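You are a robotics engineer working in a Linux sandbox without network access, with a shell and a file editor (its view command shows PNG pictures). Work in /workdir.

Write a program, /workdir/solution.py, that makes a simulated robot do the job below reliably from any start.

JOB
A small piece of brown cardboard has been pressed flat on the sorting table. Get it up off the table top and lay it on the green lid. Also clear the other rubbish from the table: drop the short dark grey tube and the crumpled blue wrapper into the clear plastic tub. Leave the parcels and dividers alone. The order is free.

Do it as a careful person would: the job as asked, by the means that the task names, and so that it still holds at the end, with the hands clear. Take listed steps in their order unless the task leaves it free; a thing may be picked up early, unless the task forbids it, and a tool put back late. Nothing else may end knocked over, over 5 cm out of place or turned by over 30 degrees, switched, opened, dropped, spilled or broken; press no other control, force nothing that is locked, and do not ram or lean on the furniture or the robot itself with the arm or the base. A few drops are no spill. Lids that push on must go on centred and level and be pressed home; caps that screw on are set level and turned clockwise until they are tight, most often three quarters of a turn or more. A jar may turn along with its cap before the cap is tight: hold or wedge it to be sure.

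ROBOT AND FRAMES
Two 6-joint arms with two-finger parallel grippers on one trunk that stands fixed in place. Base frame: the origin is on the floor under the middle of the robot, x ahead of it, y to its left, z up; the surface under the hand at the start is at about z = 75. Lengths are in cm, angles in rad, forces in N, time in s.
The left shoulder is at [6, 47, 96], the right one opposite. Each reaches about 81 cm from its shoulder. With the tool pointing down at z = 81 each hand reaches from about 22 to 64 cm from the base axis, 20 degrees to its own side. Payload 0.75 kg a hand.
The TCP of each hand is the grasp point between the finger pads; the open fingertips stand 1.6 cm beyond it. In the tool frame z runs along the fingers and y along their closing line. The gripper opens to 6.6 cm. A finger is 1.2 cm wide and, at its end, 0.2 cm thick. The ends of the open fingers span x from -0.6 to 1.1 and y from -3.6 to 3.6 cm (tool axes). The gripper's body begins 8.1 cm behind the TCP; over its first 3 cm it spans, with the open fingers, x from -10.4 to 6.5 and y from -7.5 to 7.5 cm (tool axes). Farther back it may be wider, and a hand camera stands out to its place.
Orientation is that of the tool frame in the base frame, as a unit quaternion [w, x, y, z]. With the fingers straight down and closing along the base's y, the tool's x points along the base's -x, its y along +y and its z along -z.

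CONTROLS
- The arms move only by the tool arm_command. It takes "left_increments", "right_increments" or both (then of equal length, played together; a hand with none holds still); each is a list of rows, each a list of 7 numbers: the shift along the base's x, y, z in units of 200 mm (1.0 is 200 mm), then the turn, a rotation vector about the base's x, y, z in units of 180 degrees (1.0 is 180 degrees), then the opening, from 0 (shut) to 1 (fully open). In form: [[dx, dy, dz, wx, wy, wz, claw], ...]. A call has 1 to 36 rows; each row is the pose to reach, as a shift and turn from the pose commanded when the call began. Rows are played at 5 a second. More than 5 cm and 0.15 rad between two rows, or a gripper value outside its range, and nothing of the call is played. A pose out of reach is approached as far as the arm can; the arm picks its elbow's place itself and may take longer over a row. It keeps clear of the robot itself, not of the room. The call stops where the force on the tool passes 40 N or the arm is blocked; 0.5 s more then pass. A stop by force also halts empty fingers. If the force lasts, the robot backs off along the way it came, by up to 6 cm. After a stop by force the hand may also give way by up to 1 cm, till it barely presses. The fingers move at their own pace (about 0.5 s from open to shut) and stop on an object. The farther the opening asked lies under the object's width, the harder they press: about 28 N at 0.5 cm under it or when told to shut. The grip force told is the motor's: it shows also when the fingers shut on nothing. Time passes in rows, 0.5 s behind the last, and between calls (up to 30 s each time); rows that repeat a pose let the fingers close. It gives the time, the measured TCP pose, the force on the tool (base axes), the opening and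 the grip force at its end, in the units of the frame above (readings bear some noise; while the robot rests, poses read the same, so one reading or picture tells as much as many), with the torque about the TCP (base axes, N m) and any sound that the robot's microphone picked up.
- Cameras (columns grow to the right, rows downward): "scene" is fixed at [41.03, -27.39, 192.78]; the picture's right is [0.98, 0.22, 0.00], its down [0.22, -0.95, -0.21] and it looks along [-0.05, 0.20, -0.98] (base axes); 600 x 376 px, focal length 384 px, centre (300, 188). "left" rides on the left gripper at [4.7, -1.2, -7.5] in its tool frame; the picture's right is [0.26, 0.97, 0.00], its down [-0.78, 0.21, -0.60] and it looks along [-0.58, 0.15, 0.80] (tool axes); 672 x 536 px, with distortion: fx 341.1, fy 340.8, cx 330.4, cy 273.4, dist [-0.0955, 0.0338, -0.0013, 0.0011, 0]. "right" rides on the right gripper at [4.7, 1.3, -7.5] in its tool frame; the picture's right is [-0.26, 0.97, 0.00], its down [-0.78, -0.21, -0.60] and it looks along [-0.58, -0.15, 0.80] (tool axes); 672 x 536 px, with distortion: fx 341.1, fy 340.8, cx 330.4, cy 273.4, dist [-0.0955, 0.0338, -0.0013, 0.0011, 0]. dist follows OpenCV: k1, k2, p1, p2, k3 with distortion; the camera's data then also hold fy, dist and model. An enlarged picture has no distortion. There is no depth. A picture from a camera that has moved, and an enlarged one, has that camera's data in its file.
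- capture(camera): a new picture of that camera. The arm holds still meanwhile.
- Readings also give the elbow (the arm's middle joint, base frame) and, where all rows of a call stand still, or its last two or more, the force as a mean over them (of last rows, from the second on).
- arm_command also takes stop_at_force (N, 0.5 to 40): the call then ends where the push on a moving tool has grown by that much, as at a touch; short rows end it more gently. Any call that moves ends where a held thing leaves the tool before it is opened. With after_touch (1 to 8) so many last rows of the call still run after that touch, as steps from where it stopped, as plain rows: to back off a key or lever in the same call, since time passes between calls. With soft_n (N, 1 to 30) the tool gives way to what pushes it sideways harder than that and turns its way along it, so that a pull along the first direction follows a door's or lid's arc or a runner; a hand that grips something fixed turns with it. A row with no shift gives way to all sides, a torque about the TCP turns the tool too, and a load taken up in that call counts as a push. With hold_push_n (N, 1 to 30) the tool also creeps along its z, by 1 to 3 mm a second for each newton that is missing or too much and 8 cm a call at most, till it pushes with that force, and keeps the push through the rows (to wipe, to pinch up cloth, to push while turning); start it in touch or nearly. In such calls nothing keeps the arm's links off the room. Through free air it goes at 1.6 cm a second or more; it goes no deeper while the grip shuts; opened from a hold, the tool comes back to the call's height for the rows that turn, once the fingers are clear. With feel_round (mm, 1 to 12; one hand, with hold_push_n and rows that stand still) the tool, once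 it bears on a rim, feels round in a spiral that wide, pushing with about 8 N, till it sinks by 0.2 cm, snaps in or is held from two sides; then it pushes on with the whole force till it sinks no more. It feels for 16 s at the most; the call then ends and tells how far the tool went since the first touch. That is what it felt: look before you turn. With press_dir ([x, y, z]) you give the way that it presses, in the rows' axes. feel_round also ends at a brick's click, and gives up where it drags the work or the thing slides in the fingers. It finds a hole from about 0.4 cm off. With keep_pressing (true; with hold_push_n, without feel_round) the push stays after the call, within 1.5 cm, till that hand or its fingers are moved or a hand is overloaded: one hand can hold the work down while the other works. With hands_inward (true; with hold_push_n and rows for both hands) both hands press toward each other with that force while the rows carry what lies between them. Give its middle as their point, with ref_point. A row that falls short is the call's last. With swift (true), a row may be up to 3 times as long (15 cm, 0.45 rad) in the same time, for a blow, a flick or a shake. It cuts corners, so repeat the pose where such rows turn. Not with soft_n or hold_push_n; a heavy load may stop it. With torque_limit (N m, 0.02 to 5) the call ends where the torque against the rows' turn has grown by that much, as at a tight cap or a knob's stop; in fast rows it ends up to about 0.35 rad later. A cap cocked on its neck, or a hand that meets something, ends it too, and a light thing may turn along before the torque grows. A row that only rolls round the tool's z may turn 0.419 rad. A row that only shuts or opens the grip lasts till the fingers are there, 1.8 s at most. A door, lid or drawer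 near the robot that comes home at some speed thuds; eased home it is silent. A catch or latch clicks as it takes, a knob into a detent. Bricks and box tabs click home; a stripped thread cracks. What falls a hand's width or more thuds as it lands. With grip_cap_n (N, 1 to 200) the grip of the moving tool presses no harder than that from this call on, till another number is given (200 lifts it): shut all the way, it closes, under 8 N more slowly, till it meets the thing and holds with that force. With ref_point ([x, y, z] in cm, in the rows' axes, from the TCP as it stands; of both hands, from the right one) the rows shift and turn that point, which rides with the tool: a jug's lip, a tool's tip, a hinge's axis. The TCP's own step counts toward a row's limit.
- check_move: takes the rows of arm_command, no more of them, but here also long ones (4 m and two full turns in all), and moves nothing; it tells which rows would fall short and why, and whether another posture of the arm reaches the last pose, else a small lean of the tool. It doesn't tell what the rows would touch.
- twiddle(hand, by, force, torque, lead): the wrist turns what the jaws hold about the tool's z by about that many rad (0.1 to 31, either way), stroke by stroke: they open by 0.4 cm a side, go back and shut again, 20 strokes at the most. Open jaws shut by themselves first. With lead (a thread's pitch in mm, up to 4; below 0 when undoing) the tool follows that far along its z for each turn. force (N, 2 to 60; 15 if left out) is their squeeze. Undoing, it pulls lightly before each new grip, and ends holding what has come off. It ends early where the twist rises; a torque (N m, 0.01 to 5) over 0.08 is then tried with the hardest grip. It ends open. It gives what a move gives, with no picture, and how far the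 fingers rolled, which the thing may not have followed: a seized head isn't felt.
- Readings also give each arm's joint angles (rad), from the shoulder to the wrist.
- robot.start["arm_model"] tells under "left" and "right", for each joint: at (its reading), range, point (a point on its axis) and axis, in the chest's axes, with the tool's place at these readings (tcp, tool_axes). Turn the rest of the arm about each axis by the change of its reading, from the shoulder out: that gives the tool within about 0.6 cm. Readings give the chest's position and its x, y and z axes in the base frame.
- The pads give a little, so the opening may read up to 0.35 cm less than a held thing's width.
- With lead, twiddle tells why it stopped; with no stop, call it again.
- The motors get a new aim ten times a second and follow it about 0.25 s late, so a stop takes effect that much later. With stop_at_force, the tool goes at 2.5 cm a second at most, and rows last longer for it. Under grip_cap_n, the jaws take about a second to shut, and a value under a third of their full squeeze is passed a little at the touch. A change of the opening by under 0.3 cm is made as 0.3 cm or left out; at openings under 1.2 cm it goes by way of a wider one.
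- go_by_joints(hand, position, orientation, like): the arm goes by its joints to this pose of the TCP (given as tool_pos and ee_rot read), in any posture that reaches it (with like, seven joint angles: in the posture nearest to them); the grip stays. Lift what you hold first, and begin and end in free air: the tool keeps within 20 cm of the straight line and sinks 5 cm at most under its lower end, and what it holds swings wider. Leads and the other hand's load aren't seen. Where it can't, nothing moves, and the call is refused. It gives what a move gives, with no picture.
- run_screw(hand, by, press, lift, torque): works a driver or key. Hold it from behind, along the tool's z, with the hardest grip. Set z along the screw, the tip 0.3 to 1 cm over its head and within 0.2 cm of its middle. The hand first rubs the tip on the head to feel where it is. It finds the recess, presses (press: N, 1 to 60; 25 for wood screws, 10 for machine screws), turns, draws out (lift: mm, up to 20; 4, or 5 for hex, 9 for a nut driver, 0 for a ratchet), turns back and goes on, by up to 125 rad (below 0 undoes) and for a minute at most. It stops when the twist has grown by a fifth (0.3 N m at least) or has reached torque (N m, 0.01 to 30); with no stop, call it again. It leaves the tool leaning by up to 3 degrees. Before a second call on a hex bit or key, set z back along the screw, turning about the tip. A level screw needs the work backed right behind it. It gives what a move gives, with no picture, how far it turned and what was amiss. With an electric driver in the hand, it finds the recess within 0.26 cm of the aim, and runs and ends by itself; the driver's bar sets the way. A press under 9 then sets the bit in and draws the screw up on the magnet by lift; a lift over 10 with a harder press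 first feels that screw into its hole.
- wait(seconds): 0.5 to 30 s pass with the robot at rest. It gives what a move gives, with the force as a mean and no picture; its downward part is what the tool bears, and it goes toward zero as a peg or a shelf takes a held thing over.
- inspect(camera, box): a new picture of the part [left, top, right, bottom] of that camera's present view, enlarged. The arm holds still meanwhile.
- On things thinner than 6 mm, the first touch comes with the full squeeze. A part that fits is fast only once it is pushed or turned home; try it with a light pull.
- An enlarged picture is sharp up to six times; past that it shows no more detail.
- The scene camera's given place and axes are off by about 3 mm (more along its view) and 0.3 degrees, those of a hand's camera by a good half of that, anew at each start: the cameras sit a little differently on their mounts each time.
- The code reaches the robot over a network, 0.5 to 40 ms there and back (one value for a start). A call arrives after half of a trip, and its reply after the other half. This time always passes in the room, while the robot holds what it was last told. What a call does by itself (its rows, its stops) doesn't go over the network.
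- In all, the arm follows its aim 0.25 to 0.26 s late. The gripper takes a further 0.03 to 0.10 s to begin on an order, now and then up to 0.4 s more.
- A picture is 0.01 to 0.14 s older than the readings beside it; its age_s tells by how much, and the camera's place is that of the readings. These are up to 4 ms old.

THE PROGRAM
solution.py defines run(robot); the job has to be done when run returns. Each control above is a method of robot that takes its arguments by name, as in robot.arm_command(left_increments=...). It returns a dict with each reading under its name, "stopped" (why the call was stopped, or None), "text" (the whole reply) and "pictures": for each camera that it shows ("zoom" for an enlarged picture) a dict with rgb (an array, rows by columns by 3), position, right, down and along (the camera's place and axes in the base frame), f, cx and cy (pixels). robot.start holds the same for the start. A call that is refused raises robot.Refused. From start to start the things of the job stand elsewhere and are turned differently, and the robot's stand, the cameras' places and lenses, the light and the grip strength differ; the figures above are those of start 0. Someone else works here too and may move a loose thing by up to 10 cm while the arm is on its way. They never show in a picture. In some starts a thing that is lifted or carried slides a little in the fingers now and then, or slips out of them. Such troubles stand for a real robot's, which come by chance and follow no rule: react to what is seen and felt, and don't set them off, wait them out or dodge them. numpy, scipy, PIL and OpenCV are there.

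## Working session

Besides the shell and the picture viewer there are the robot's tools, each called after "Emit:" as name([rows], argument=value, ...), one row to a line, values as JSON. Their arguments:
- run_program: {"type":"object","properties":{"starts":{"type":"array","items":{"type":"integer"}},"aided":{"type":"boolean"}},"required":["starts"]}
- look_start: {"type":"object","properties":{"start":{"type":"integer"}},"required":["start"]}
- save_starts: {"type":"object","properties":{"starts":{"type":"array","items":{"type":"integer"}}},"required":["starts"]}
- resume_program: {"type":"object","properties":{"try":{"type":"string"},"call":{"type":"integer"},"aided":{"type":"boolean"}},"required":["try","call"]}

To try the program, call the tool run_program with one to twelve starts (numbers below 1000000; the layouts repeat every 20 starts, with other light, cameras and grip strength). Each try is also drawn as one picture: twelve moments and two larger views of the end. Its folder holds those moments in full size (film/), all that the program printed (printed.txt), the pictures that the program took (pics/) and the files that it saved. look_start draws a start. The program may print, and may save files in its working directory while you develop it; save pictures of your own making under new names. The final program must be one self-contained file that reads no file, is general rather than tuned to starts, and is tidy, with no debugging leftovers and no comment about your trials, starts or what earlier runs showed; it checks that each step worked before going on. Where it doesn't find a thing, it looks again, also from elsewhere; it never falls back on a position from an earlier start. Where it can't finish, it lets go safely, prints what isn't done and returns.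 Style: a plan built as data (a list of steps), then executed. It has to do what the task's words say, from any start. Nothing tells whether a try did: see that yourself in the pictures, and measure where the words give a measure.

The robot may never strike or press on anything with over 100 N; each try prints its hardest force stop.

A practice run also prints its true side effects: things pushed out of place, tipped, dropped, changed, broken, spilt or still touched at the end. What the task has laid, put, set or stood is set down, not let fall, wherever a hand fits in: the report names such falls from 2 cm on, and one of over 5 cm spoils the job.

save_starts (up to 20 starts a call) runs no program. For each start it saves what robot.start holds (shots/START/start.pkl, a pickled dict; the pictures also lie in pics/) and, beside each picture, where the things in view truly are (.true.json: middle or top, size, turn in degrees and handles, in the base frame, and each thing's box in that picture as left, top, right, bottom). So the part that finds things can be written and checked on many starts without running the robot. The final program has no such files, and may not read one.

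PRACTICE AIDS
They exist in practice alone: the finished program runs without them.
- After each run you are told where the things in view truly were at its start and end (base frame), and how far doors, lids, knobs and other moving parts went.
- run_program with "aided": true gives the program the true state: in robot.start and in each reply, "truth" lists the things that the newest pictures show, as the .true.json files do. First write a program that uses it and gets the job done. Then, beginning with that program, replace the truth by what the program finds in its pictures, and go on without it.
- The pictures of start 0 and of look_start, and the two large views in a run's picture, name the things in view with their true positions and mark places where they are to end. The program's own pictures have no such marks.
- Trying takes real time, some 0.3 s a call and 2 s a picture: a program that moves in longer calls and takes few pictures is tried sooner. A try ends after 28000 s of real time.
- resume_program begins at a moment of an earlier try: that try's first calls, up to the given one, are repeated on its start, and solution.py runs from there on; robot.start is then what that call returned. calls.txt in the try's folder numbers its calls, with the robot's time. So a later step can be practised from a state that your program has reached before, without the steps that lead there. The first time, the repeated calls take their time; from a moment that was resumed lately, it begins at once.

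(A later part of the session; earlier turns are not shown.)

```bash
cd /workdir && ls && cat src/a_head.py && cat src/c_arm.py
```

```text
col.py
col2.py
dev.py
exp_head.py
mk.sh
pics
reg.py
runs
shots
shp.py
solution.py
src
src_v1
start0
t_edge.py
t_joint.py
t_lag.py
t_off.py
t_plan.py
t_skew.py
t_tilt.py
t_vis.py
tr.sh
v
vis.py
"""Drop the tube and the wrapper into the tub, and lay the cardboard on the green lid.

The scene camera finds the things, the hand's camera centres and levels the fingers, and
the table's height is felt. Lengths are in cm, angles in rad and forces in N, in the base frame.
"""
from collections import namedtuple
from itertools import product

import cv2
import numpy as np
from scipy.optimize import minimize
from scipy.spatial import ConvexHull
from scipy.spatial.transform import Rotation

DEG = np.pi / 180
UP = np.array([0.0, 0.0, 1.0])
TABLE = 75.0
WORK_MIDDLE, WORK_REACH = np.array([45.0, -6.0, TABLE]), 52.0

# Length, width and height of each thing, and the radius of its corners seen from above.
SIZE = {
    "cardboard": (7.0, 4.9, 0.4),
    "tube": (5.7, 1.7, 1.7),
    "wrapper": (8.4, 5.8, 4.5),
    "lid": (35.2, 27.2, 1.7),
    "tub": (17.5, 12.0, 12.5),
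    "stand": (121.0, 34.4, 8.0),
}
CORNER = {"tub": 2.2, "wrapper": 2.0}
TUB_FLOOR = (14.7, 9.2)
TUB_RIM = TABLE + SIZE["tub"][2]
LID_TOP = TABLE + SIZE["lid"][2]

# The cardboard is held just hard enough to bear its weight, so that it stays flat.
GRIP_FORCE = {"cardboard": 3.0, "tube": 8.0, "wrapper": 10.0}
FULL_OPENING = 6.6
TOOL_DOWN = np.diag([-1.0, 1.0, -1.0])
FINGERTIPS = np.array([0.4, 0.0, 1.6])
ATTEMPTS = 7

# How far each joint trails its command while it turns.
JOINT_LAG = np.array([0.15, 0.9, 0.0, 0.45, 0.2, 0.25, 0.2]) * DEG
# Where each arm points while it rests; the left one keeps away from the parcels on its side.
REST_BEARING = {"left": 0.1, "right": -0.7}
# The hand comes in at this slant from its camera's side, which keeps the thing in full view.
SLANT = 0.2


class Setback(Exception):
    """A step did not have the effect that it should have."""


# ---------------------------------------------------------------- geometry

def turn(vector):
    return Rotation.from_rotvec(vector).as_matrix()


def turn_between(start, end):
    return Rotation.from_matrix(end @ start.T).as_rotvec()


def heading(angle):
    return np.array([np.cos(angle), np.sin(angle), 0.0])


def bearing(vector):
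    return float(np.arctan2(vector[1], vector[0]))


def wrap(angle, period=2 * np.pi):
    return (angle + period / 2) % period - period / 2


def ramp(value, zero, one):
    return np.clip((value - zero) / (one - zero), 0, 1)


def at_height(point, z):
    return np.array([point[0], point[1], z], float)


def apart(a, b):
    return float(np.hypot(a[0] - b[0], a[1] - b[1]))


class Pose(namedtuple("Pose", "place axes")):
    """The TCP's place and, as columns, the tool's axes."""

    def shifted(self, shift):
        return Pose(self.place + shift, self.axes)

    def level_with(self, z):
        return Pose(at_height(self.place, z), self.axes)

    def backed(self, height, slant=0.0):
        """The pose drawn back along the fingers till it is that much higher."""
        way = self.axes @ (-slant, 0, 1)
        return self.shifted(way * height / way[2])

    def twist_to(self, other):
        return np.append(other.place - self.place, turn_between(self.axes, other.axes))

    def twisted(self, twist):
        return Pose(self.place + twist[:3], turn(twist[3:]) @ self.axes)

    def to_base(self, points):
        return self.place + points @ self.axes.T

    def to_tool(self, points):
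        return (points - self.place) @ self.axes


class Thing(namedtuple("Thing", "name middle yaw floor", defaults=[TABLE])):
    """A thing's middle, the heading of its long side and the level that it rests on."""

    def points(self, along, across, z):
        along, across = (v[..., None] for v in np.broadcast_arrays(along, across))
        return (at_height(self.middle, z) + along * heading(self.yaw)
                + across * heading(self.yaw + np.pi / 2))

    def outline(self, z, size=None):
        angles = (np.arange(24) + 0.5) * np.pi / 12
        corner = CORNER.get(self.name, 0.0)
        waves = zip((np.cos(angles), np.sin(angles)), size or SIZE[self.name])
        return self.points(*(np.sign(w) * (span / 2 - corner) + corner * w for w, span in waves), z)

    def outside(self, points):
        """How far points lie outside the outline seen from above; below 0 inside."""
        corner = CORNER.get(self.name, 0.0)
        sides = np.column_stack([heading(self.yaw), heading(self.yaw + np.pi / 2)])
        over = np.abs((points - self.middle) @ sides) - np.array(SIZE[self.name][:2]) / 2 + corner
        return np.linalg.norm(np.maximum(over, 0), axis=-1) + np.minimum(over.max(-1), 0) - corner

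    def clearance(self, points):
        """The least distance of the points from the thing, taken as solid."""
        aside = self.outside(points)
        above = points[:, 2] - self.floor - SIZE[self.name][2]
        diagonal = (aside > 0) & (above > 0)
        return np.where(diagonal, np.hypot(aside, above), np.maximum(aside, above)).min()


ROBOT_STAND = Thing("stand", np.zeros(3), np.pi / 2)


def finger_points(opening, side):
    """Points on one finger, in the tool frame."""
    sections = ((1.6, -0.2, 1.0, 0.25), (0.0, -0.9, 1.4, 0.9), (-1.5, -1.5, 1.8, 1.6),
                (-3.5, -2.4, 2.4, 2.5), (-5.3, -3.1, 3.0, 2.8), (-6.8, -2.6, 2.6, 2.8))
    return np.array([(x, side * (opening / 2 + y), z) for z, low, high, thick in sections
                     for x in (low, (low + high) / 2, high) for y in (0, thick)])


def gripper_points(opening):
    """Points on the fingers, the rail, the cameras and the wrist, in the tool frame."""
    rail = product((-3, 0, 3), np.linspace(-7.5, 7.5, 7), (-8.1, -10.8))
    camera = product((4.7, 6.5), (-2.5, 0, 2.5), (-7.5, -10))
    housing = [(x, y, z) for x, z in ((-5, -10), (-8, -8.8), (-10.4, -10), (-12.5, -12), (-10, -15))
               for y in (-2.6, 0, 2.6)]
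    wrist = product((-3.5, 3.5), (-3.5, 3.5), (-14, -18, -22))
    return np.vstack([finger_points(opening, 1), finger_points(opening, -1),
                      [*rail, *camera, *housing, *wrist]])


# ------------------------------------------------------------------ moving

class Arm:
    """One arm. `order` is its commanded pose, and `tilt` how the hand truly leans from its readings."""

    def __init__(self, robot, side):
        self.robot, self.side = robot, side
        self.model = {key: np.array(value) for key, value in robot.start["arm_model"][side].items()}
        chain = np.array([*self.model["point"][[1, 3, 5]], self.model["tcp"]])
        self.shoulder = chain[0] + robot.start["chest position"]
        self.links = np.linalg.norm(np.diff(chain, axis=0), axis=1)
        self.wood = wood_shades(robot.start["pictures"][side])
        self.reply = robot.start
        self.tilt = np.zeros(3)
        self.order = self.pose
        self.opening = FULL_OPENING

    def skew(self, place):
        """The turn from the hand as read to the true hand; it swings round with the arm."""
        return turn(turn(UP * bearing(place - self.shoulder)) @ self.tilt)

    def add_skew(self, vector):
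        self.tilt += turn(-UP * bearing(self.pose.place - self.shoulder)) @ vector

    def as_read(self, pose):
        return Pose(pose.place, self.skew(pose.place).T @ pose.axes)

    @property
    def pose(self):
        place = np.array(self.reply[self.side + "_tool_pos"], float)
        w, x, y, z = self.reply[self.side + "_ee_rot"]
        return Pose(place, self.skew(place) @ Rotation.from_quat([x, y, z, w]).as_matrix())

    @property
    def width(self):
        return self.reply[self.side + "_grip_width"]

    @property
    def upthrust(self):
        return self.reply[self.side + "_contact_force"][2]

    def view(self):
        picture = dict(self.robot.capture(camera=self.side)["pictures"][self.side])
        pose = self.pose
        skew = self.skew(pose.place)
        picture["position"] = pose.place + skew @ (picture["position"] - pose.place)
        for axis in ("right", "down", "along"):
            picture[axis] = skew @ picture[axis]
        fingers = (finger_points(self.width, side) for side in (1, -1))
        return View(picture, self.wood, [pose.to_base(f[f[:, 2] > -4]) for f in fingers])

    def jacobian(self):
        """The tool's shift and turn for a unit turn of each joint."""
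        points, axes = np.vstack([self.model["point"], self.model["tcp"]]), self.model["axis"].copy()
        for joint, angle in enumerate(self.reply[self.side + "_joint angles"] - self.model["at"]):
            rotation = turn(angle * axes[joint]).T
            points[joint:] = points[joint] + (points[joint:] - points[joint]) @ rotation
            axes[joint:] = axes[joint:] @ rotation
        return np.hstack([np.cross(axes, points[-1] - points[:-1]), axes]).T

    def polar(self, pose):
        """A pose as bearing, distance and height from the shoulder, yaw from that bearing, and lean."""
        swing = bearing(pose.place - self.shoulder)
        lean = np.cross(-UP, pose.axes[:, 2])
        lean /= np.sinc(np.arccos(np.clip(-pose.axes[2, 2], -1, 1)) / np.pi)
        yaw = wrap(bearing(-turn(-lean) @ pose.axes[:, 0]) - swing)
        return np.array([swing, apart(pose.place, self.shoulder), pose.place[2], yaw, *lean])

    def path(self, start, end, shares):
        """Poses on an arc about the shoulder, so that no joint has to pass its stop."""
        first, last = self.polar(start), self.polar(end)
        return [Pose(at_height(self.shoulder + distance * heading(swing), z),
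                     turn(lean) @ turn(UP * (swing + yaw)) @ TOOL_DOWN)
                for swing, distance, z, yaw, *lean in first + np.outer(shares, last - first)]

    def strain(self, pose):
        """How awkward a pose is for the joints; infinite where it is out of easy reach."""
        upper, fore, hand = self.links
        wrist = pose.place - hand * pose.axes[:, 2] - self.shoulder
        span = np.linalg.norm(wrist)
        if np.hypot(*wrist[:2]) < 16 or span > 0.95 * (upper + fore):
            return np.inf
        slope = (np.arcsin(wrist[2] / span)
                 - np.arccos((span ** 2 + fore ** 2 - upper ** 2) / (2 * span * fore)))
        forearm = np.cos(slope) * heading(bearing(wrist)) + np.sin(slope) * UP
        bend = np.arccos(np.clip(forearm @ pose.axes[:, 2], -1, 1))
        if not 0.2 < bend < 2.05:
            return np.inf
        hinge = np.cross(forearm, pose.axes[:, 2]) / np.sin(bend)
        twist, roll = np.arccos(np.clip(
            [hinge @ heading(bearing(wrist) + np.pi / 2), hinge @ pose.axes[:, 1]], -1, 1))
        if twist > 1.2 or max(roll, abs(self.polar(pose)[3])) > 2.75:
            return np.inf
        return 0.1 * roll + 0.2 * twist + 0.1 * max(0, span - 0.9 * (upper + fore))

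    def play(self, orders, **options):
        units = np.repeat([20, np.pi], 3)
        claw = min(1.0, self.opening / FULL_OPENING)
        for first in range(0, len(orders), 36):
            part = orders[first:first + 36]
            rows = [np.append(self.order.twist_to(order) / units, claw).tolist() for order in part]
            self.reply = self.robot.arm_command(**{self.side + "_increments": rows}, **options)
            self.order = part[-1]
            if self.reply["stopped"]:
                self.order = self.as_read(self.pose)
                raise Setback(self.reply["stopped"])

    def move(self, goal, pace=3.0, urge=4.0):
        """Go to a pose at about `pace` cm a row, leading each joint by what its friction takes.

        A joint that keeps its direction keeps its present lead, up to `urge` times the usual one.
        """
        start, jacobian = self.pose, self.jacobian()
        inverse = np.linalg.pinv(jacobian)
        samples = self.path(start, goal, np.linspace(0, 1, 11))
        twists = 10 * np.array([a.twist_to(b) for a, b in zip(samples, samples[1:])])
        way = inverse @ twists[0]
        sense = np.sign(way) * (np.abs(way) > 0.001)
        lag = np.clip(inverse @ self.as_read(start).twist_to(self.order), -urge * JOINT_LAG, urge * JOINT_LAG)
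        lead = jacobian @ (lag + sense * np.maximum(JOINT_LAG - sense * lag, 0))
        rows = (np.linalg.norm(twists.reshape(-1, 2, 3), axis=2) / (pace, 0.09)).max()
        time = np.linspace(0, 1, int(rows) + 2)
        poses = self.path(start, goal, time * time * (3 - 2 * time))
        self.play([self.as_read(pose).twisted(lead) for pose in poses])

    def settle(self, goal, within, pace=3.0):
        for _ in range(6):
            self.move(goal, pace)
            miss = np.linalg.norm(goal.place - self.pose.place)
            if miss < within:
                return
        if miss > within + 1:
            raise Setback("the hand does not get to its place")

    def feel_down(self, goal, beyond, step=0.25):
        """Sink toward `goal` till the hand rests on something, or is `beyond` below it."""
        friction = max(self.upthrust, 5.0)
        for _ in range(int((self.pose.place[2] - goal.place[2] + beyond + 2.5) / step)):
            before = self.pose.place[2]
            if before < goal.place[2] - beyond:
                return False
            self.move(goal.backed(before - goal.place[2] - step))
            sunk = before - self.pose.place[2]
            if self.upthrust > friction + (4 if sunk < 0.4 * step else 9):
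                break
            if sunk > 0.8 * step:
                friction = max(friction, min(self.upthrust, friction + 1.5))
        self.play([self.as_read(self.pose)])
        return True

    def drag(self, way):
        """Draw the fingertips along a surface, pressing lightly on it."""
        start = self.pose
        for share in np.linspace(0, 1, int(np.linalg.norm(way) / 0.5) + 2):
            self.move(start.shifted(share * way).level_with(self.pose.place[2] - 0.7), urge=1.0)

    def open(self, opening):
        self.opening = opening
        self.play([self.order] * 3)

    def shut(self, force):
        self.opening = 0.0
        self.play([self.order] * 3, grip_cap_n=force)
        self.let_fingers_stop()

    def let_fingers_stop(self):
        for _ in range(5):
            before = self.width
            self.play([self.order] * 2)
            if abs(before - self.width) < 0.05:
                return

    def rise(self, z):
        if self.pose.place[2] < z - 0.5:
            self.move(self.pose.level_with(z), 2.0)

    def park(self):
        """Go up and back to the shoulder, clear of the table and of the scene camera's view."""
        swing = REST_BEARING[self.side]
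        rest = Pose(self.shoulder + 23 * heading(swing) + 10 * UP, turn(UP * swing) @ TOOL_DOWN)
        if apart(self.pose.place, rest.place) > 4:
            self.rise(TUB_RIM + 10)
            self.move(rest)
```

```bash
cd /workdir && cat src/d_plan.py && cat src/z_debug.py && cat mk.sh tr.sh
```

```text
# ------------------------------------------------------- choosing the poses

class Grasp(namedtuple("Grasp", "yaw pitch roll shift opening width")):
    """A way to take a thing: the hand's angles and its shift along the thing, relative to it."""

    def pose(self, thing):
        """The pose with the thing between the fingers and their lowest tip on its floor."""
        axes = (turn(UP * (thing.yaw + self.yaw)) @ turn([self.roll, 0, 0])
                @ turn([0, self.pitch, 0]) @ TOOL_DOWN)
        middle = thing.points(self.shift, 0.0, thing.floor + SIZE[thing.name][2] / 2)
        lift = 0.6 * abs(axes[2, 0]) + (self.opening / 2 + 0.2) * abs(axes[2, 1])
        depth = (thing.floor + lift - middle[2]) / axes[2, 2]
        return Pose(middle + depth * axes[:, 2] - axes @ FINGERTIPS, axes)


def grasp_options(name):
    """The ways to take a thing, each with a cost for how far it departs from the plain one."""
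    length, width, _ = SIZE[name]

    def both_ways(*degrees):
        return [0.0] + [sign * angle * DEG for angle in degrees for sign in (1, -1)]

    if name == "cardboard":
        ways = product([0.0], both_ways(10), [0.0], [0.0], [FULL_OPENING], [width])
    elif name == "wrapper":
        ways = product([0.0], both_ways(15, 30, 45), both_ways(10, 20), [0.0], [FULL_OPENING], [width])
    else:
        ways = [*product(both_ways(20), both_ways(15, 30, 45), both_ways(12), (0.0, -1.3, 1.3),
                         [width + 2], [width]),
                *product([np.pi / 2], both_ways(15, 30, 45), [0.0], [0.0], [FULL_OPENING], [length])]
    return [(Grasp(yaw + flip, pitch, roll, shift, opening, held),
             1.5 * abs(yaw) + abs(pitch) + 2 * abs(roll) + 0.3 * abs(shift))
            for yaw, pitch, roll, shift, opening, held in ways for flip in (0.0, np.pi)]


def room(points, obstacles):
    """The least room between points and obstacles, beyond the berth that each is given."""
    berth = {"tub": 1.0, "stand": 1.2}
    return min(other.clearance(points) - berth.get(other.name, 0.3) for other in obstacles)


def choose_grasp(arm, thing, obstacles):
    """The best grasp for this arm and its cost, which is infinite if the hand has no room."""
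    best, least = None, np.inf
    for grasp, cost in sorted(grasp_options(thing.name), key=lambda option: option[1]):
        if cost >= least:
            break
        pose = grasp.pose(thing)
        way = [pose.backed(height, SLANT) for height in (0, 3, 7, 12)] + [pose.shifted(6 * UP)]
        spare = room(np.vstack([p.to_base(gripper_points(grasp.opening)) for p in way]), obstacles)
        cost += max(arm.strain(p) for p in way) + max(0, 1.5 - spare)
        if spare > 0 and cost < least:
            best, least = grasp, cost
    return best, least


def over_rim(pose, points):
    """The height at which these points of the tool frame clear the tub's rim."""
    return TUB_RIM + 2.5 - (points @ pose.axes[2]).min()


def choose_drop(arm, tub, load, hand):
    """An easy pose just over the rim, from which the load falls well inside the tub."""
    swing = bearing(tub.middle - arm.shoulder)
    best, least = None, np.inf
    for lean, yaw, nearer in product(range(0, 66, 8), range(-150, 151, 15), (0, 1, 2, 3.5)):
        axes = turn(lean * DEG * heading(swing - np.pi / 2)) @ turn(UP * (swing + yaw * DEG)) @ TOOL_DOWN
        pose = Pose(tub.middle - nearer * heading(swing) - axes @ load.mean(0), axes)
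        pose = pose.level_with(over_rim(pose, hand))
        inside = -tub.outside(pose.to_base(load)).max() - 0.4
        cost = (0.6 * lean * DEG + 0.15 * nearer + 0.08 * (pose.place[2] - TUB_RIM)
                + 0.7 * max(0, 2.6 - inside))
        if inside > 0.3 and abs(axes[2, 1]) < np.sin(22 * DEG) and cost + arm.strain(pose) < least:
            best, least = pose, cost + arm.strain(pose)
    if best is None:
        raise Setback("the tub is out of reach")
    return best


def choose_lay(arm, lid, start, obstacles):
    """A pose well inside the lid, level with `start`, that the hand can get to from there."""
    gripper = gripper_points(FULL_OPENING)
    options = []
    for along, across, yaw in product(range(-10, 11, 2), range(-6, 7, 2), range(-120, 121, 30)):
        pose = Pose(lid.points(along, across, start.place[2]), turn(UP * yaw * DEG) @ start.axes)
        options.append((0.04 * np.hypot(along, across) + 0.3 * abs(yaw) * DEG + arm.strain(pose), pose))
    needed = min(0.5, room(start.to_base(gripper), obstacles) - 0.3)
    for cost, pose in sorted(options, key=lambda option: option[0]):
        way = arm.path(start, pose, np.linspace(0.1, 1, 12)) + [pose.shifted(-2 * UP)]
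        if cost < np.inf and all(room(p.to_base(gripper), obstacles) > needed for p in way):
            return pose
    raise Setback("there is no clear way to the lid")


def choose_clear_spot(arm, thing, obstacles, edges):
    """The nearest place on the table with room all round for the hand."""
    berth = {"stand": 10.5, "tub": 14.0}
    spots = [thing.middle + distance * heading(angle * DEG)
             for distance in range(3, 25) for angle in range(0, 360, 15)]
    for spot in spots:
        if (inside_edges(edges, spot) > 5.5 and 22 < apart(spot, arm.shoulder) < 52
                and all(other.outside(spot) > berth.get(other.name, 6.0) for other in obstacles)):
            return spot
    raise Setback("there is no clear place to slide it to")


def choose_press(arm, spot, goal, obstacles):
    """A pose with the shut fingertips on a spot, from which they can be drawn to `goal`."""
    gripper = gripper_points(0.0)
    best, least = None, np.inf
    for lean, toward, yaw in product((0, 12, 24, 36), range(0, 360, 45), range(0, 360, 30)):
        axes = turn(lean * DEG * heading(toward * DEG)) @ turn(UP * yaw * DEG) @ TOOL_DOWN
        pose = Pose(spot - axes @ FINGERTIPS, axes)
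        ends = (pose, pose.shifted(goal - spot))
        cost = lean * DEG + max(arm.strain(end) for end in ends)
        if cost < least:
            spare = min(room(end.to_base(gripper), obstacles) for end in ends)
            cost += max(0, 1.5 - spare)
            if spare > 0 and cost < least:
                best, least = pose, cost
    if best is None:
        raise Setback("no fingertip can get at it")
    return best


# ---- development tracing only
_run = run
def run(robot):
    import time, traceback
    np.set_printoptions(precision=2, suppress=True, linewidth=200)
    log = open('trace.txt', 'w'); n = [0]
    def P(*a): print(*a, file=log, flush=True)
    class R:
        start = robot.start; Refused = robot.Refused
        def __getattr__(s, k):
            def f(**kw):
                n[0] += 1
                r = getattr(robot, k)(**kw)
                if k == 'arm_command':
                    h = 'left' if 'left_increments' in kw else 'right'
                    P('   ', n[0], r['clock'], h[0], len(kw[h+'_increments']), r[h+'_tool_pos'], 'F', r[h+'_contact_force'], 'g', r[h+'_grip_width'], r[h+'_grasp_force'], r['stopped'] or '', *[l for l in r['text'].split('\n') if 'sound' in l or 'short' in l or 'heard' in l])
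                else:
                    P('   ', n[0], k, kw.get('camera'), *[f"{t['name'][:2]}{t['centre']}{t['yaw']:.0f}/{t['tilt']}".replace(' ','') for t in r.get('truth') or [] if t['name'][:2] in ('ca','sp','cr','pl','st')])
                return r
            return f
    def trace(cls, name):
        g = getattr(cls, name)
        def f(s, *a, **k):
            P(name, *[x for x in a if isinstance(x, str)])
            try: r = g(s, *a, **k)
            except Setback as e: P('SETBACK', e); raise
            if name == 'line_up': P('  grasp', s.arm.side, np.array(s.grasp), 'skew', np.degrees(s.arm.tilt), 'offset', s.offset)
            if name == 'carry_to_tub': P('  drop', s.arm.polar(s.arm.pose))
            if r is not None: P(' ', name, '->', r)
            return r
        f.__name__ = name; setattr(cls, name, f)
    for k in 'survey make_room line_up straddle take carry_to_lid lay_down carry_to_tub let_go confirm recover has_moved'.split(): trace(Job, k)
    trace(Arm, 'feel_down')
    import pickle
    D = []; _play = Arm.play
    def play(s, poses, **o):
        try: _play(s, poses, **o)
        finally:
            D.append(dict(n=n[0], side=s.side, rows=len(poses), aim=tuple(s.order), pose=tuple(s.as_read(s.pose)), r={k: v for k, v in s.reply.items() if k != 'pictures'}))
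    Arm.play = play
    _move = Arm.move
    def move(s, goal, *a, **k):
        _move(s, goal, *a, **k); e = goal.twist_to(s.pose); D[-1]['miss'] = e
        log.seek(log.tell() - 1); P('miss', e[:3], np.degrees(e[3:]).round(1))
    Arm.move = move
    for k, g in list(FINDERS.items()):
        def f(v, a, g=g, k=k):
            r = g(v, a); P('      find', k, a.reach, *([r.middle, round(float(np.degrees(r.yaw)), 1)] if r else [None])); return r
        FINDERS[k] = f
    t = time.process_time(); _run(R()); P('cpu', time.process_time() - t); pickle.dump((robot.start['arm_model'], D), open('moves.pkl', 'wb'))
cd /workdir; cat src/[a-e]_*.py > vis.py; if [ "$1" = final ]; then cp vis.py solution.py; else cat vis.py src/z_debug.py > solution.py; fi
# usage: tr.sh run from-pattern lines
awk "/$2/{p=1} p" runs/$1/trace.txt | grep -v "find [a-z]* 52.0" | sed 's/ st\[[^ ]*//; s/  */ /g; s/\[ /[/g' | cut -c1-${4:-150} | head -$3
```

```bash
cd /workdir && cat src/e_job.py
```

```text
# --------------------------------------------------------------- the steps

class Job:
    """What is known about the table, and the steps that can be taken on it."""

    def __init__(self, robot):
        self.robot = robot
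        self.arms = [Arm(robot, "left"), Arm(robot, "right")]
        self.wood = wood_shades(robot.start["pictures"]["scene"])
        self.scene = View(robot.start["pictures"]["scene"], self.wood)
        self.edges = find_table_edges(self.scene)
        self.things = {}
        self.arm = self.grasp = None
        self.source = None         # the pose in which the held thing was taken
        self.load = None           # points on the held thing, in the tool frame
        self.offset = np.zeros(3)  # from where the scene camera sees a place to where the hand finds it

    def obstacles(self, *but):
        return [ROBOT_STAND] + [self.for_hand(name) for name in self.things if name not in but]

    def for_hand(self, name):
        return self.things[name]._replace(middle=self.things[name].middle + self.offset)

    def find(self, name, view, middle, reach):
        lid = self.things.get("lid")
        on_lid = name in GRIP_FORCE and reach < 15 and lid and lid.outside(middle) < 0
        return FINDERS[name](view, Area(middle, reach, self.edges, LID_TOP if on_lid else TABLE))

    def zoom(self, middle, reach):
        """An enlarged scene picture that shows `reach` all round a point."""
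        size, distance = self.scene.size, np.linalg.norm(middle - self.scene.eye)
        half = size / 2 * np.clip(2 * reach * self.scene.picture["f"] / distance / size[1], 1 / 6, 0.9)
        centre = np.clip(self.scene.project(middle), half, size - half)
        box = [int(value) for value in (*(centre - half), *(centre + half))]
        return View(self.robot.inspect(camera="scene", box=box)["pictures"]["zoom"], self.wood)

    def look_closely(self, name, middle, reach=4.0):
        return self.find(name, self.zoom(middle, reach + 3 + 0.7 * SIZE[name][0]), middle, reach)

    def sightings(self, name, place):
        """Look for a thing in the whole scene, then part by part, then with each hand's camera."""
        if name in self.things:
            yield self.look_closely(name, self.things[name].middle)
        if place in self.things and name != place:
            yield self.look_closely(name, at_height(self.things[place].middle, TABLE), 10.0)
        for x, y in product((32, 58), (-36, -12, 12, 34)):
            rough = self.look_closely(name, np.array([x, y, TABLE]), 19.0)
            yield rough and self.look_closely(name, rough.middle)
        for arm in self.arms:
            for x, y in ((30, 30), (30, 5), (45, 18)):
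                arm.move(Pose(np.array([x, y * np.sign(arm.shoulder[1]), 102.0]), TOOL_DOWN))
                yield self.find(name, arm.view(), arm.pose.place + (8, 0, 0), 24.0)
            arm.park()

    def locate(self, name, place):
        seen = next(filter(None, self.sightings(name, place)), None)
        self.things.pop(name, None)
        if seen is None:
            raise Setback(f"the {name} is nowhere to be seen")
        self.things[name] = seen

    def arrived(self, name, place):
        depth = 4.5 if place == "lid" else 1.0
        return self.things[place].outside(self.things[name].middle) < -depth

    def check_hold(self):
        if not 0.55 * self.grasp.width < self.arm.width < self.grasp.opening - 0.15:
            raise Setback(f"it is not between the fingers, which read {self.arm.width} cm")

    def sight(self, thing, reach):
        """The thing as the hand's camera shows it, with its heading kept on the same side."""
        seen = FINDERS[thing.name](self.arm.view(), Area(thing.middle, reach, self.edges[:0], thing.floor))
        if seen is None or apart(seen.middle, thing.middle) > reach - 1:
            raise Setback("it is not where it was seen")
        return seen._replace(yaw=thing.yaw + wrap(seen.yaw - thing.yaw, np.pi))

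    def has_moved(self, place):
        """Look again at the lid or the tub, and note where it is if someone has moved it."""
        before = self.things[place]
        seen = self.look_closely(place, before.middle, 12.0)
        if seen and (apart(seen.middle, before.middle) > 1.5 or abs(wrap(seen.yaw - before.yaw, np.pi)) > 0.3):
            self.things[place] = seen
        return self.things[place] is not before

    def survey(self, name, place):
        """With the arms out of the way, see where everything is."""
        for arm in self.arms:
            arm.park()
        self.scene = View(self.robot.capture(camera="scene")["pictures"]["scene"], self.wood)
        self.edges = find_table_edges(self.scene)
        self.offset = np.zeros(3)
        seen = (self.find(other, self.scene, WORK_MIDDLE, WORK_REACH) for other in FINDERS)
        self.things = {thing.name: thing for thing in seen if thing}
        self.locate(place, place)
        self.locate(name, place)

    def make_room(self, name, place):
        """Where the fingers cannot stand on both sides of a flat thing, slide it into the clear."""
        thing, lid = self.things[name], self.things[place]
        arm = self.arm = min(self.arms, key=lambda a: apart(a.shoulder, lid.middle))
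        propped = thing.floor == TABLE and lid.outside(thing.outline(TABLE)).min() < -0.5
        footholds = thing.points(0.0, np.array([-0.5, 0.5]) * FULL_OPENING, TABLE)
        if (not propped and inside_edges(self.edges, footholds).min() > 0.3
                and choose_grasp(arm, thing, self.obstacles(name))[1] < 1.4):
            return
        way = choose_clear_spot(arm, thing, self.obstacles(name), self.edges) - thing.middle
        lead = 1.2 * way / np.linalg.norm(way)
        press = choose_press(arm, thing.middle + lead, thing.middle + lead + way, self.obstacles(name, place))
        arm.opening = FULL_OPENING
        arm.move(press.backed(5, SLANT).level_with(TUB_RIM + 8))
        arm.settle(press.backed(5, SLANT), 0.6)
        press = press.shifted(self.sight(thing, 3.5).middle - thing.middle)
        arm.shut(GRIP_FORCE[name])
        arm.settle(press.backed(2.2), 0.4)
        if not arm.feel_down(press, 1.0):
            raise Setback("the fingertips do not meet it")
        arm.drag(way)
        self.survey(name, place)
        if apart(self.things[name].middle, thing.middle + way) > 2.5:
            raise Setback("it has not slid into the clear")

    def line_up(self, name, place):
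        """Come down over the thing, looking at it from three heights to centre and level the hand."""
        thing = self.things[name]
        options = []
        for arm in self.arms:
            grasp, cost = choose_grasp(arm, thing, self.obstacles(name))
            stretch = apart(arm.shoulder, self.things[place].middle)
            if grasp and stretch < (70 if place == "lid" else 78):
                options.append((cost + 0.1 * max(0, stretch - 62), arm, grasp))
        if not options:
            raise Setback("no hand has room to take it")
        _, arm, grasp = min(options, key=lambda option: option[0])
        self.arm, self.grasp = arm, grasp
        arm.opening = FULL_OPENING
        lowest = SIZE[name][2] + 1.5
        levels = np.linspace(lowest - 12 * grasp.pose(thing).axes[2, 2], lowest, 3)
        arm.move(grasp.pose(thing).backed(levels[0], SLANT).level_with(TUB_RIM + 9))
        places, middles = [], []
        for level in levels:
            arm.settle(grasp.pose(thing).backed(level, SLANT), 0.7)
            thing = self.sight(thing, 3.5 if middles else 6.5)
            places.append(arm.pose.place)
            middles.append(thing.middle)
            if arm.opening != grasp.opening:
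                arm.open(grasp.opening)

        # A hand that leans from its readings sees the thing drift in step with its height.
        heights = np.subtract(places, middles)[:, 2]
        course = np.polyfit(heights, places, 1)[0]
        drift, middle = np.polyfit(heights, middles, 1)
        skew = np.cross(course, drift) / (course @ (course - drift))
        if np.abs(middles - middle - np.outer(heights, drift)).max() > 0.3 or np.linalg.norm(skew) > 0.25:
            raise Setback("it shifted while the hand came down")
        arm.add_skew(skew)
        self.offset = np.clip(at_height(middle - self.things[name].middle, 0), -1.5, 1.5)
        self.things[name] = thing._replace(middle=middle - self.offset)

    def straddle(self, name, place):
        """Lower the open fingers on either side of the thing."""
        arm, grasp, thing = self.arm, self.grasp, self.for_hand(name)
        height = SIZE[name][2]
        for _ in range(3):
            arm.settle(grasp.pose(thing).backed(height + 1.0), 0.25, 1.0)
            thing = self.sight(thing, 2.5)
            goal = grasp.pose(thing)
            if name == "wrapper":
                arm.feel_down(goal, -0.8, 0.35)
                if arm.pose.place[2] - goal.place[2] < 1.5:
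                    break
            elif arm.feel_down(goal, 1.2) and arm.pose.place[2] - goal.place[2] < 1.1:
                if name == "tube":
                    break
                thing = self.sight(thing, 2.5)
                along, across, _ = arm.pose.to_tool(thing.middle) - FINGERTIPS
                if abs(across) < 0.45 and abs(along) < 0.9:
                    break
        else:
            raise Setback("the fingers do not come down beside it")
        self.things[name] = thing._replace(middle=thing.middle - self.offset)

    def take(self, name, place):
        """Close gently on the thing and lift it just clear of the table and the lid."""
        arm, thing = self.arm, self.for_hand(name)
        pose = self.grasp.pose(thing)
        arm.shut(GRIP_FORCE[name])
        for _ in range(2):
            if name != "wrapper" and arm.width > self.grasp.width + 0.4:
                arm.play([arm.order.shifted(0.3 * UP)])
                arm.let_fingers_stop()
        self.check_hold()
        length, width, height = SIZE[name]
        if name == "wrapper":
            body = [thing.outline(thing.floor + share * height, (scale * length, scale * width))
                    for share, scale in ((0.1, 0.7), (0.5, 1.0), (0.9, 0.7))]
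            body.append(thing.points(np.array([-0.63, 0.63]) * length, 0.0, thing.floor + height / 2))
        else:
            body = [thing.outline(thing.floor), thing.outline(thing.floor + height)]
        self.load = pose.to_tool(np.vstack(body))
        self.source = Pose(arm.pose.place, pose.axes)
        arm.settle(self.source.shifted((LID_TOP + 1.5 - thing.floor) * UP), 0.5, 0.6)
        self.check_hold()

    def carry_to_lid(self, name, place):
        """Carry the thing level and low to the middle of the lid."""
        arm = self.arm
        level = Pose(arm.pose.place, self.source.axes)
        self.has_moved(place)
        for _ in range(3):
            level = choose_lay(arm, self.for_hand(place), level, self.obstacles(name, place))
            arm.settle(level.shifted(0.3 * UP), 0.8, 1.5)
            self.check_hold()
            if not self.has_moved(place):
                return
        raise Setback("the lid does not stay in its place")

    def lay_down(self, name, place):
        """Lower the thing till it rests on the lid."""
        arm = self.arm
        if not arm.feel_down(arm.pose.level_with(LID_TOP + FINGERTIPS[2]), 1.3):
            raise Setback("the lid is not under the hand")

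    def carry_to_tub(self, name, place):
        """Carry the thing low toward the tub, then up and over its rim."""
        arm = self.arm
        hand = np.vstack([gripper_points(self.grasp.opening), self.load])
        for _ in range(3):
            tub = self.for_hand(place)
            drop = choose_drop(arm, tub, self.load, hand)
            start = low = arm.pose
            for distance in range(2, 30, 2):
                ahead = start.shifted(distance * heading(bearing(tub.middle - start.place)))
                spare = room(ahead.to_base(hand), self.obstacles(name, place))
                if tub.clearance(ahead.to_base(hand)) < 5 or spare < 0.3 or arm.strain(ahead.shifted(12 * UP)) > 1:
                    break
                low = ahead
            arm.move(low, 2.0)
            z = max(over_rim(pose, hand) for pose in arm.path(low, drop, np.linspace(0, 1, 8))) + 1
            arm.rise(z)
            self.check_hold()
            if self.has_moved(place):
                continue
            arm.move(drop.level_with(z), 2.0)
            arm.settle(drop, 0.7)
            self.check_hold()
            if not self.has_moved(place):
                return
        raise Setback("the tub does not stay in its place")

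    def let_go(self, name, place):
        self.arm.open(self.grasp.opening)
        self.load = None

    def confirm(self, name, place):
        self.survey(name, place)
        if not self.arrived(name, place):
            raise Setback(f"it has not ended up at the {place}")

    def recover(self):
        """Put back whatever is still held, open the hand and take it up out of the way."""
        arm = self.arm
        if arm is None:
            return
        arm.let_fingers_stop()
        if self.load is not None and arm.width > 0.55 * self.grasp.width:
            arm.move(self.source.level_with(max(arm.pose.place[2], self.source.place[2] + 2) + 1), 2.0)
            arm.settle(self.source.shifted(2 * UP), 0.7)
            arm.feel_down(self.source, 0.0)
        self.load = None
        if arm.opening == 0 and arm.width > 0.5:
            arm.open(min(FULL_OPENING, arm.width + 1.5))
        arm.park()


# ---------------------------------------------------------------- the plan

Step = namedtuple("Step", "action thing place")


def build_plan():
    pick = [Job.line_up, Job.straddle, Job.take]
    into_tub = [Job.survey, *pick, Job.carry_to_tub, Job.let_go, Job.confirm]
    onto_lid = [Job.survey, Job.make_room, *pick, Job.carry_to_lid, Job.lay_down, Job.let_go, Job.confirm]
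    errands = [("tube", "tub", into_tub), ("wrapper", "tub", into_tub), ("cardboard", "lid", onto_lid)]
    return [Step(action, thing, place) for thing, place, actions in errands for action in actions]


def execute(job, plan):
    """Take the steps in turn. After a setback that thing's steps begin anew. Returns what is not done."""
    setbacks = {step.thing: 0 for step in plan}
    undone = {}
    pending = list(plan)
    while pending:
        action, thing, place = pending.pop(0)
        others = [step for step in pending if step.thing != thing]
        try:
            action(job, thing, place)
            if action is Job.survey and job.arrived(thing, place):
                pending = others
        except (Setback, job.robot.Refused) as trouble:
            print(f"{thing}, {action.__name__}: {trouble}")
            for _ in range(3):
                try:
                    job.recover()
                    break
                except (Setback, job.robot.Refused) as hitch:
                    print(f"{thing}, recover: {hitch}")
            setbacks[thing] += 1
            if setbacks[thing] < ATTEMPTS:
                pending = [step for step in plan if step.thing == thing] + others
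            else:
                pending, undone[thing] = others, place
    return undone


def run(robot):
    undone = execute(Job(robot), build_plan())
    for thing, place in undone.items():
        print(f"Not done: the {thing} could not be brought to the {place}.")
    if not undone:
        print("Done: the tube and the wrapper are in the tub, and the cardboard lies on the lid.")
```

```bash
cd /workdir && cat src/b_vision.py
```

```text
# ------------------------------------------------------------------ seeing

def shades_of(picture):
    """How blue, how green and how light each pixel is, on logarithmic scales."""
    smooth = cv2.GaussianBlur(np.asarray(picture["rgb"], np.float32), (0, 0), 0.8)
    red, green, blue = cv2.split(np.log(smooth + 2))
    light = (red + green) / 2
    return np.dstack([blue - light, green - red, light])


def wood_shades(picture):
    """The shades of the table top, the yellowest of the large bright surfaces."""
    flat = shades_of(picture).reshape(-1, 3)
    bright = flat[(flat[:, 2] >= np.percentile(flat[:, 2], 55)) & (flat[:, 1] > -0.8)]
    return np.median(bright[bright[:, 0] < np.percentile(bright[:, 0], 8) + 0.25], axis=0)


class View:
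    """A picture whose shades are reckoned from the wood's, which takes out the camera's cast."""

    def __init__(self, picture, wood, blinds=()):
        self.picture = picture
        self.eye = np.asarray(picture["position"], float)
        self.shades = np.float32(shades_of(picture) - wood)
        self.size = np.array(self.shades.shape[1::-1])
        for blind in blinds:
            cv2.fillConvexPoly(self.shades, cv2.convexHull(np.int32(self.project(blind))), (0, 0, 0))

    def project(self, points):
        pic, rays = self.picture, points - self.eye
        depth = np.maximum(rays @ pic["along"], 1e-3)
        x, y = (np.clip(rays @ pic[axis] / depth, -3, 3) for axis in ("right", "down"))
        if pic.get("dist") is not None:
            k1, k2, p1, p2, k3 = pic["dist"]
            r2 = np.minimum(x * x + y * y, 2.5)
            radial = 1 + r2 * (k1 + r2 * (k2 + r2 * k3))
            x, y = (x * radial + 2 * p1 * x * y + p2 * (r2 + 2 * x * x),
                    y * radial + 2 * p2 * x * y + p1 * (r2 + 2 * y * y))
        return np.stack([pic["f"] * x + pic["cx"], pic.get("fy", pic["f"]) * y + pic["cy"]], -1)

    def sample(self, points):
        """The three shades at a grid of points; what is out of view counts as bare wood."""
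        pixels = np.float32(self.project(points) - 0.5)
        return cv2.split(cv2.remap(self.shades, pixels, None, cv2.INTER_LINEAR))

    def shows(self, points):
        pixels = self.project(points)
        return ((pixels > 1) & (pixels < self.size - 1)).all(-1)


class Area(namedtuple("Area", "middle reach edges floor")):
    """Where to search: a disc at some level, cut off by the table's edges."""

    def holds(self, points):
        near = np.linalg.norm((points - self.middle)[..., :2], axis=-1) < self.reach
        return near & (inside_edges(self.edges, points) > 0)


def inside_edges(edges, points):
    return -(points[..., :2] @ edges[:, :2].T + edges[:, 2]).max(-1, initial=-np.inf)


class Patch:
    """An area of a view redrawn from above, at a height over its floor."""

    def __init__(self, view, area, border, height, step):
        ticks = np.arange(-area.reach - border, area.reach + border, step)
        self.area, self.step = area, step
        self.points = (at_height(area.middle, area.floor + height)
                       + np.dstack(np.meshgrid(ticks, ticks, 0.0)))
        self.blue, self.green, self.light = view.sample(self.points)

    def disc(self, width):
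        cells = int(width / self.step) | 1
        return cv2.getStructuringElement(cv2.MORPH_ELLIPSE, (cells, cells))

    def blobs(self, mask, gap, neck):
        """The points of each blob, largest first, with gaps filled and thin necks cut."""
        mask = cv2.morphologyEx(np.uint8(mask), cv2.MORPH_CLOSE, self.disc(gap))
        mask = cv2.morphologyEx(mask, cv2.MORPH_OPEN, self.disc(neck))
        _, labels, stats, _ = cv2.connectedComponentsWithStats(mask)
        order = 1 + np.argsort(-stats[1:, cv2.CC_STAT_AREA])
        blobs = (self.points[labels == label] for label in order[:30])
        return [blob for blob in blobs if self.area.holds(blob.mean(0))]

    def best_box(self, name, inside, around, border):
        """Where a box of the thing's size holds most of `inside`, with least of `around` about it."""
        cells = int((np.hypot(*SIZE[name][:2]) / 2 + border) / self.step) + 1
        ticks = np.arange(-cells, cells + 1) * self.step
        grid = np.dstack(np.meshgrid(ticks, ticks, 0.0))
        allowed = self.area.holds(self.points)
        best, found = -np.inf, None
        for yaw in np.arange(0, 180, 10) * DEG:
            out = Thing(name, np.zeros(3), yaw).outside(grid)
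            core, ring = out < -0.15, (out > 0.4 * border) & (out < border)
            score = allowed * (cv2.filter2D(np.float32(inside), -1, core / core.sum())
                               - cv2.filter2D(np.float32(around), -1, ring / ring.sum()))
            cell = np.unravel_index(score.argmax(), score.shape)
            if score[cell] > best:
                best, found = score[cell], Thing(name, self.points[cell], yaw, self.area.floor)
        return best, found


def long_axis(points):
    return bearing(np.linalg.eigh(np.cov(points[:, :2].T))[1][:, 1])


def find_table_edges(view):
    """The table's edges as rows (a, b, c), with a x + b y + c below 0 on the table."""
    everywhere = Area(WORK_MIDDLE, WORK_REACH, np.zeros((0, 3)), TABLE)
    patch = Patch(view, everywhere, 20, 0, 0.4)
    for blob in patch.blobs((patch.blue < 0.17) & (abs(patch.green) < 0.2)
                            & view.shows(patch.points), 0.4, 6):
        near_strip = blob[blob[:, 0] < blob[:, 0].min() + 18, :2]
        return ConvexHull(np.vstack([near_strip, near_strip + (100, 0)])).equations
    return everywhere.edges


def find_lid(view, area):
    length, width, height = SIZE["lid"]
    patch = Patch(view, area, 0.7 * length, height, 0.3)
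    green = (patch.green > 0.3) & (patch.green > 0.5 * patch.blue + 0.04)
    for blob in patch.blobs(green, 0.9, 2.4):
        middle, (a, b), angle = cv2.minAreaRect(np.float32(blob[:, :2]))
        filled = len(blob) * patch.step ** 2 / (length * width)
        if filled > 0.45 and abs(max(a, b) - length) < 5 and abs(min(a, b) - width) < 5:
            return Thing("lid", at_height(middle, LID_TOP), (angle + 90 * (a < b)) * DEG)
    return None


def tub_contrast(view, tub, depth):
    """How much paler than the wood the view is just inside the silhouette that this tub would have."""
    rings = np.vstack([tub.outline(TUB_RIM), tub.outline(TABLE, TUB_FLOOR)])
    rings = view.eye + (rings - view.eye) * (view.eye[2] - TUB_RIM) / (view.eye[2] - rings[:, 2:])
    order = cv2.convexHull(np.float32(rings[:, :2]), returnPoints=False).ravel()
    hull = rings[np.append(order, order[0])]
    run_length = np.append(0, np.cumsum(np.linalg.norm(np.diff(hull, axis=0), axis=1)))
    marks = np.linspace(0, run_length[-1], 120, endpoint=False)
    points = np.column_stack([np.interp(marks, run_length, column) for column in hull.T])
    normals = np.cross(np.roll(points, -1, 0) - np.roll(points, 1, 0), UP)
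    normals /= np.linalg.norm(normals, axis=1, keepdims=True)
    probes = points + np.array([-1, -0.6, -0.3, 0.3, 0.6, 1])[:, None, None] * depth * normals
    blue, _, light = view.sample(probes)
    in_sight = (view.shows(probes) & (light > -0.8)).all(0)
    return (in_sight * np.clip(blue[:3].mean(0) - blue[3:].mean(0), 0, 0.25)).mean()


def find_tub(view, area):
    patch = Patch(view, area, 14, SIZE["tub"][2], 0.4)
    pale = ramp(patch.blue, 0.1, 0.3)
    milky = pale * ramp(patch.green, 0.3, 0.22) * ramp(patch.light, -0.8, -0.55)
    score, rough = patch.best_box("tub", milky, (milky + pale) / 2, 4.0)
    if score < 0.2:
        return None

    def tub_at(guess):
        return Thing("tub", at_height(guess, TUB_RIM), guess[2] / 8)

    def improve(guess, depth):
        simplex = guess + depth * np.vstack([np.zeros(3), np.eye(3)])
        return minimize(lambda g: -tub_contrast(view, tub_at(g), depth), guess, method="Nelder-Mead",
                        options={"initial_simplex": simplex, "xatol": 0.05, "fatol": 0.002})

    guesses = [np.append(rough.middle[:2], 8 * (rough.yaw + a * DEG)) for a in (0, -30, 30, 90)]
    fit = min((improve(improve(guess, 1.8).x, 0.5) for guess in guesses), key=lambda f: f.fun)
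    return tub_at(fit.x) if fit.fun < -0.1 else None


def find_wrapper(view, area):
    length, width, height = SIZE["wrapper"]
    patch = Patch(view, area, length, height / 2, 0.08 if area.reach < 15 else 0.2)
    blue = (patch.blue > 0.7) & (patch.blue - patch.green > 0.53) & (patch.light > -2.0)
    for blob in patch.blobs(blue, 1.2, 2.6):
        if 0.4 < len(blob) * patch.step ** 2 / (length * width) < 1.4:
            middle, yaw = blob.mean(0), long_axis(blob)
            across = heading(yaw + np.pi / 2)
            sides = np.percentile((blob - middle) @ across, [0.5, 99.5])
            return Thing("wrapper", middle + across * sides.mean(), yaw, area.floor)
    return None


def find_tube(view, area):
    length, _, height = SIZE["tube"]
    patch = Patch(view, area, length, height / 2, 0.1 if area.reach < 15 else 0.2)
    dull = ramp(patch.blue - 0.4 * patch.light, 0.35, 0.6) * ramp(patch.light, -0.25, -0.55)
    grey = dull * ramp(patch.green, 0.38, 0.28) * ramp(patch.blue, 0.95, 0.8)
    score, rough = patch.best_box("tube", grey, 1.5 * dull, 1.4)
    if score < 0.4:
        return None
    blobs = patch.blobs((grey > 0.5) & (rough.outside(patch.points) < 0.5), 0.9, 0.5)
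    return rough._replace(middle=blobs[0].mean(0), yaw=long_axis(blobs[0])) if blobs else None


def brownness(blue, green, light):
    """Cardboard is darker and greyer than the wood, whereas shadow is darker and yellower."""
    return (ramp(blue - 0.25 * light, 0.08, 0.2) * ramp(light, -0.2, -0.4)
            * ramp(blue, 0.45, 0.32) * ramp(green, 0.22, 0.12))


def find_cardboard(view, area):
    length, width, height = SIZE["cardboard"]
    top = area.floor + height
    patch = Patch(view, area, length, height, 0.15 if area.reach < 15 else 0.25)
    brown = brownness(patch.blue, patch.green, patch.light)
    score, rough = patch.best_box("cardboard", brown, brown, 1.6)
    if score < 0.35:
        return None

    # The two straight sides give the heading and the middle line.
    step = 0.04
    across, along = np.arange(-4.2, 4.2, step), np.linspace(-2.6, 2.6, 40)[:, None]
    fitting = np.abs(across - across[:, None] - width) < 0.45
    best, card = -np.inf, rough
    for yaw in rough.yaw + np.arange(-90, 90, 1.5) * DEG:
        guess = rough._replace(yaw=yaw)
        blue, green, light = view.sample(guess.points(along, across, top))
        tone = (blue - 0.5 * light) * ramp(blue, 0.5, 0.35) * ramp(green, 0.25, 0.15)
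        edge = np.tanh(np.gradient(cv2.GaussianBlur(tone, (0, 0), 2), step, axis=1)).mean(0)
        pairs = np.where(fitting, np.maximum(edge[:, None], 0) * np.maximum(-edge, 0), -1)
        if pairs.max() > best:
            sides = across[list(np.unravel_index(pairs.argmax(), pairs.shape))]
            best, card = pairs.max(), guess._replace(middle=guess.points(0.0, sides.mean(), top))
    if best < 0.03:
        return None

    # The torn ends give the point of balance along that line.
    along = np.arange(-5, 5.01, 0.1)
    face = brownness(*view.sample(card.points(along, np.linspace(-2.2, 2.2, 30)[:, None], top)))
    shift = np.average(along, weights=(face > 0.5).sum(0) + 1e-6)
    return card._replace(middle=card.points(np.clip(shift, -0.6, 0.6), 0.0, top))


FINDERS = {"cardboard": find_cardboard, "tube": find_tube, "wrapper": find_wrapper,
           "lid": find_lid, "tub": find_tub}
```

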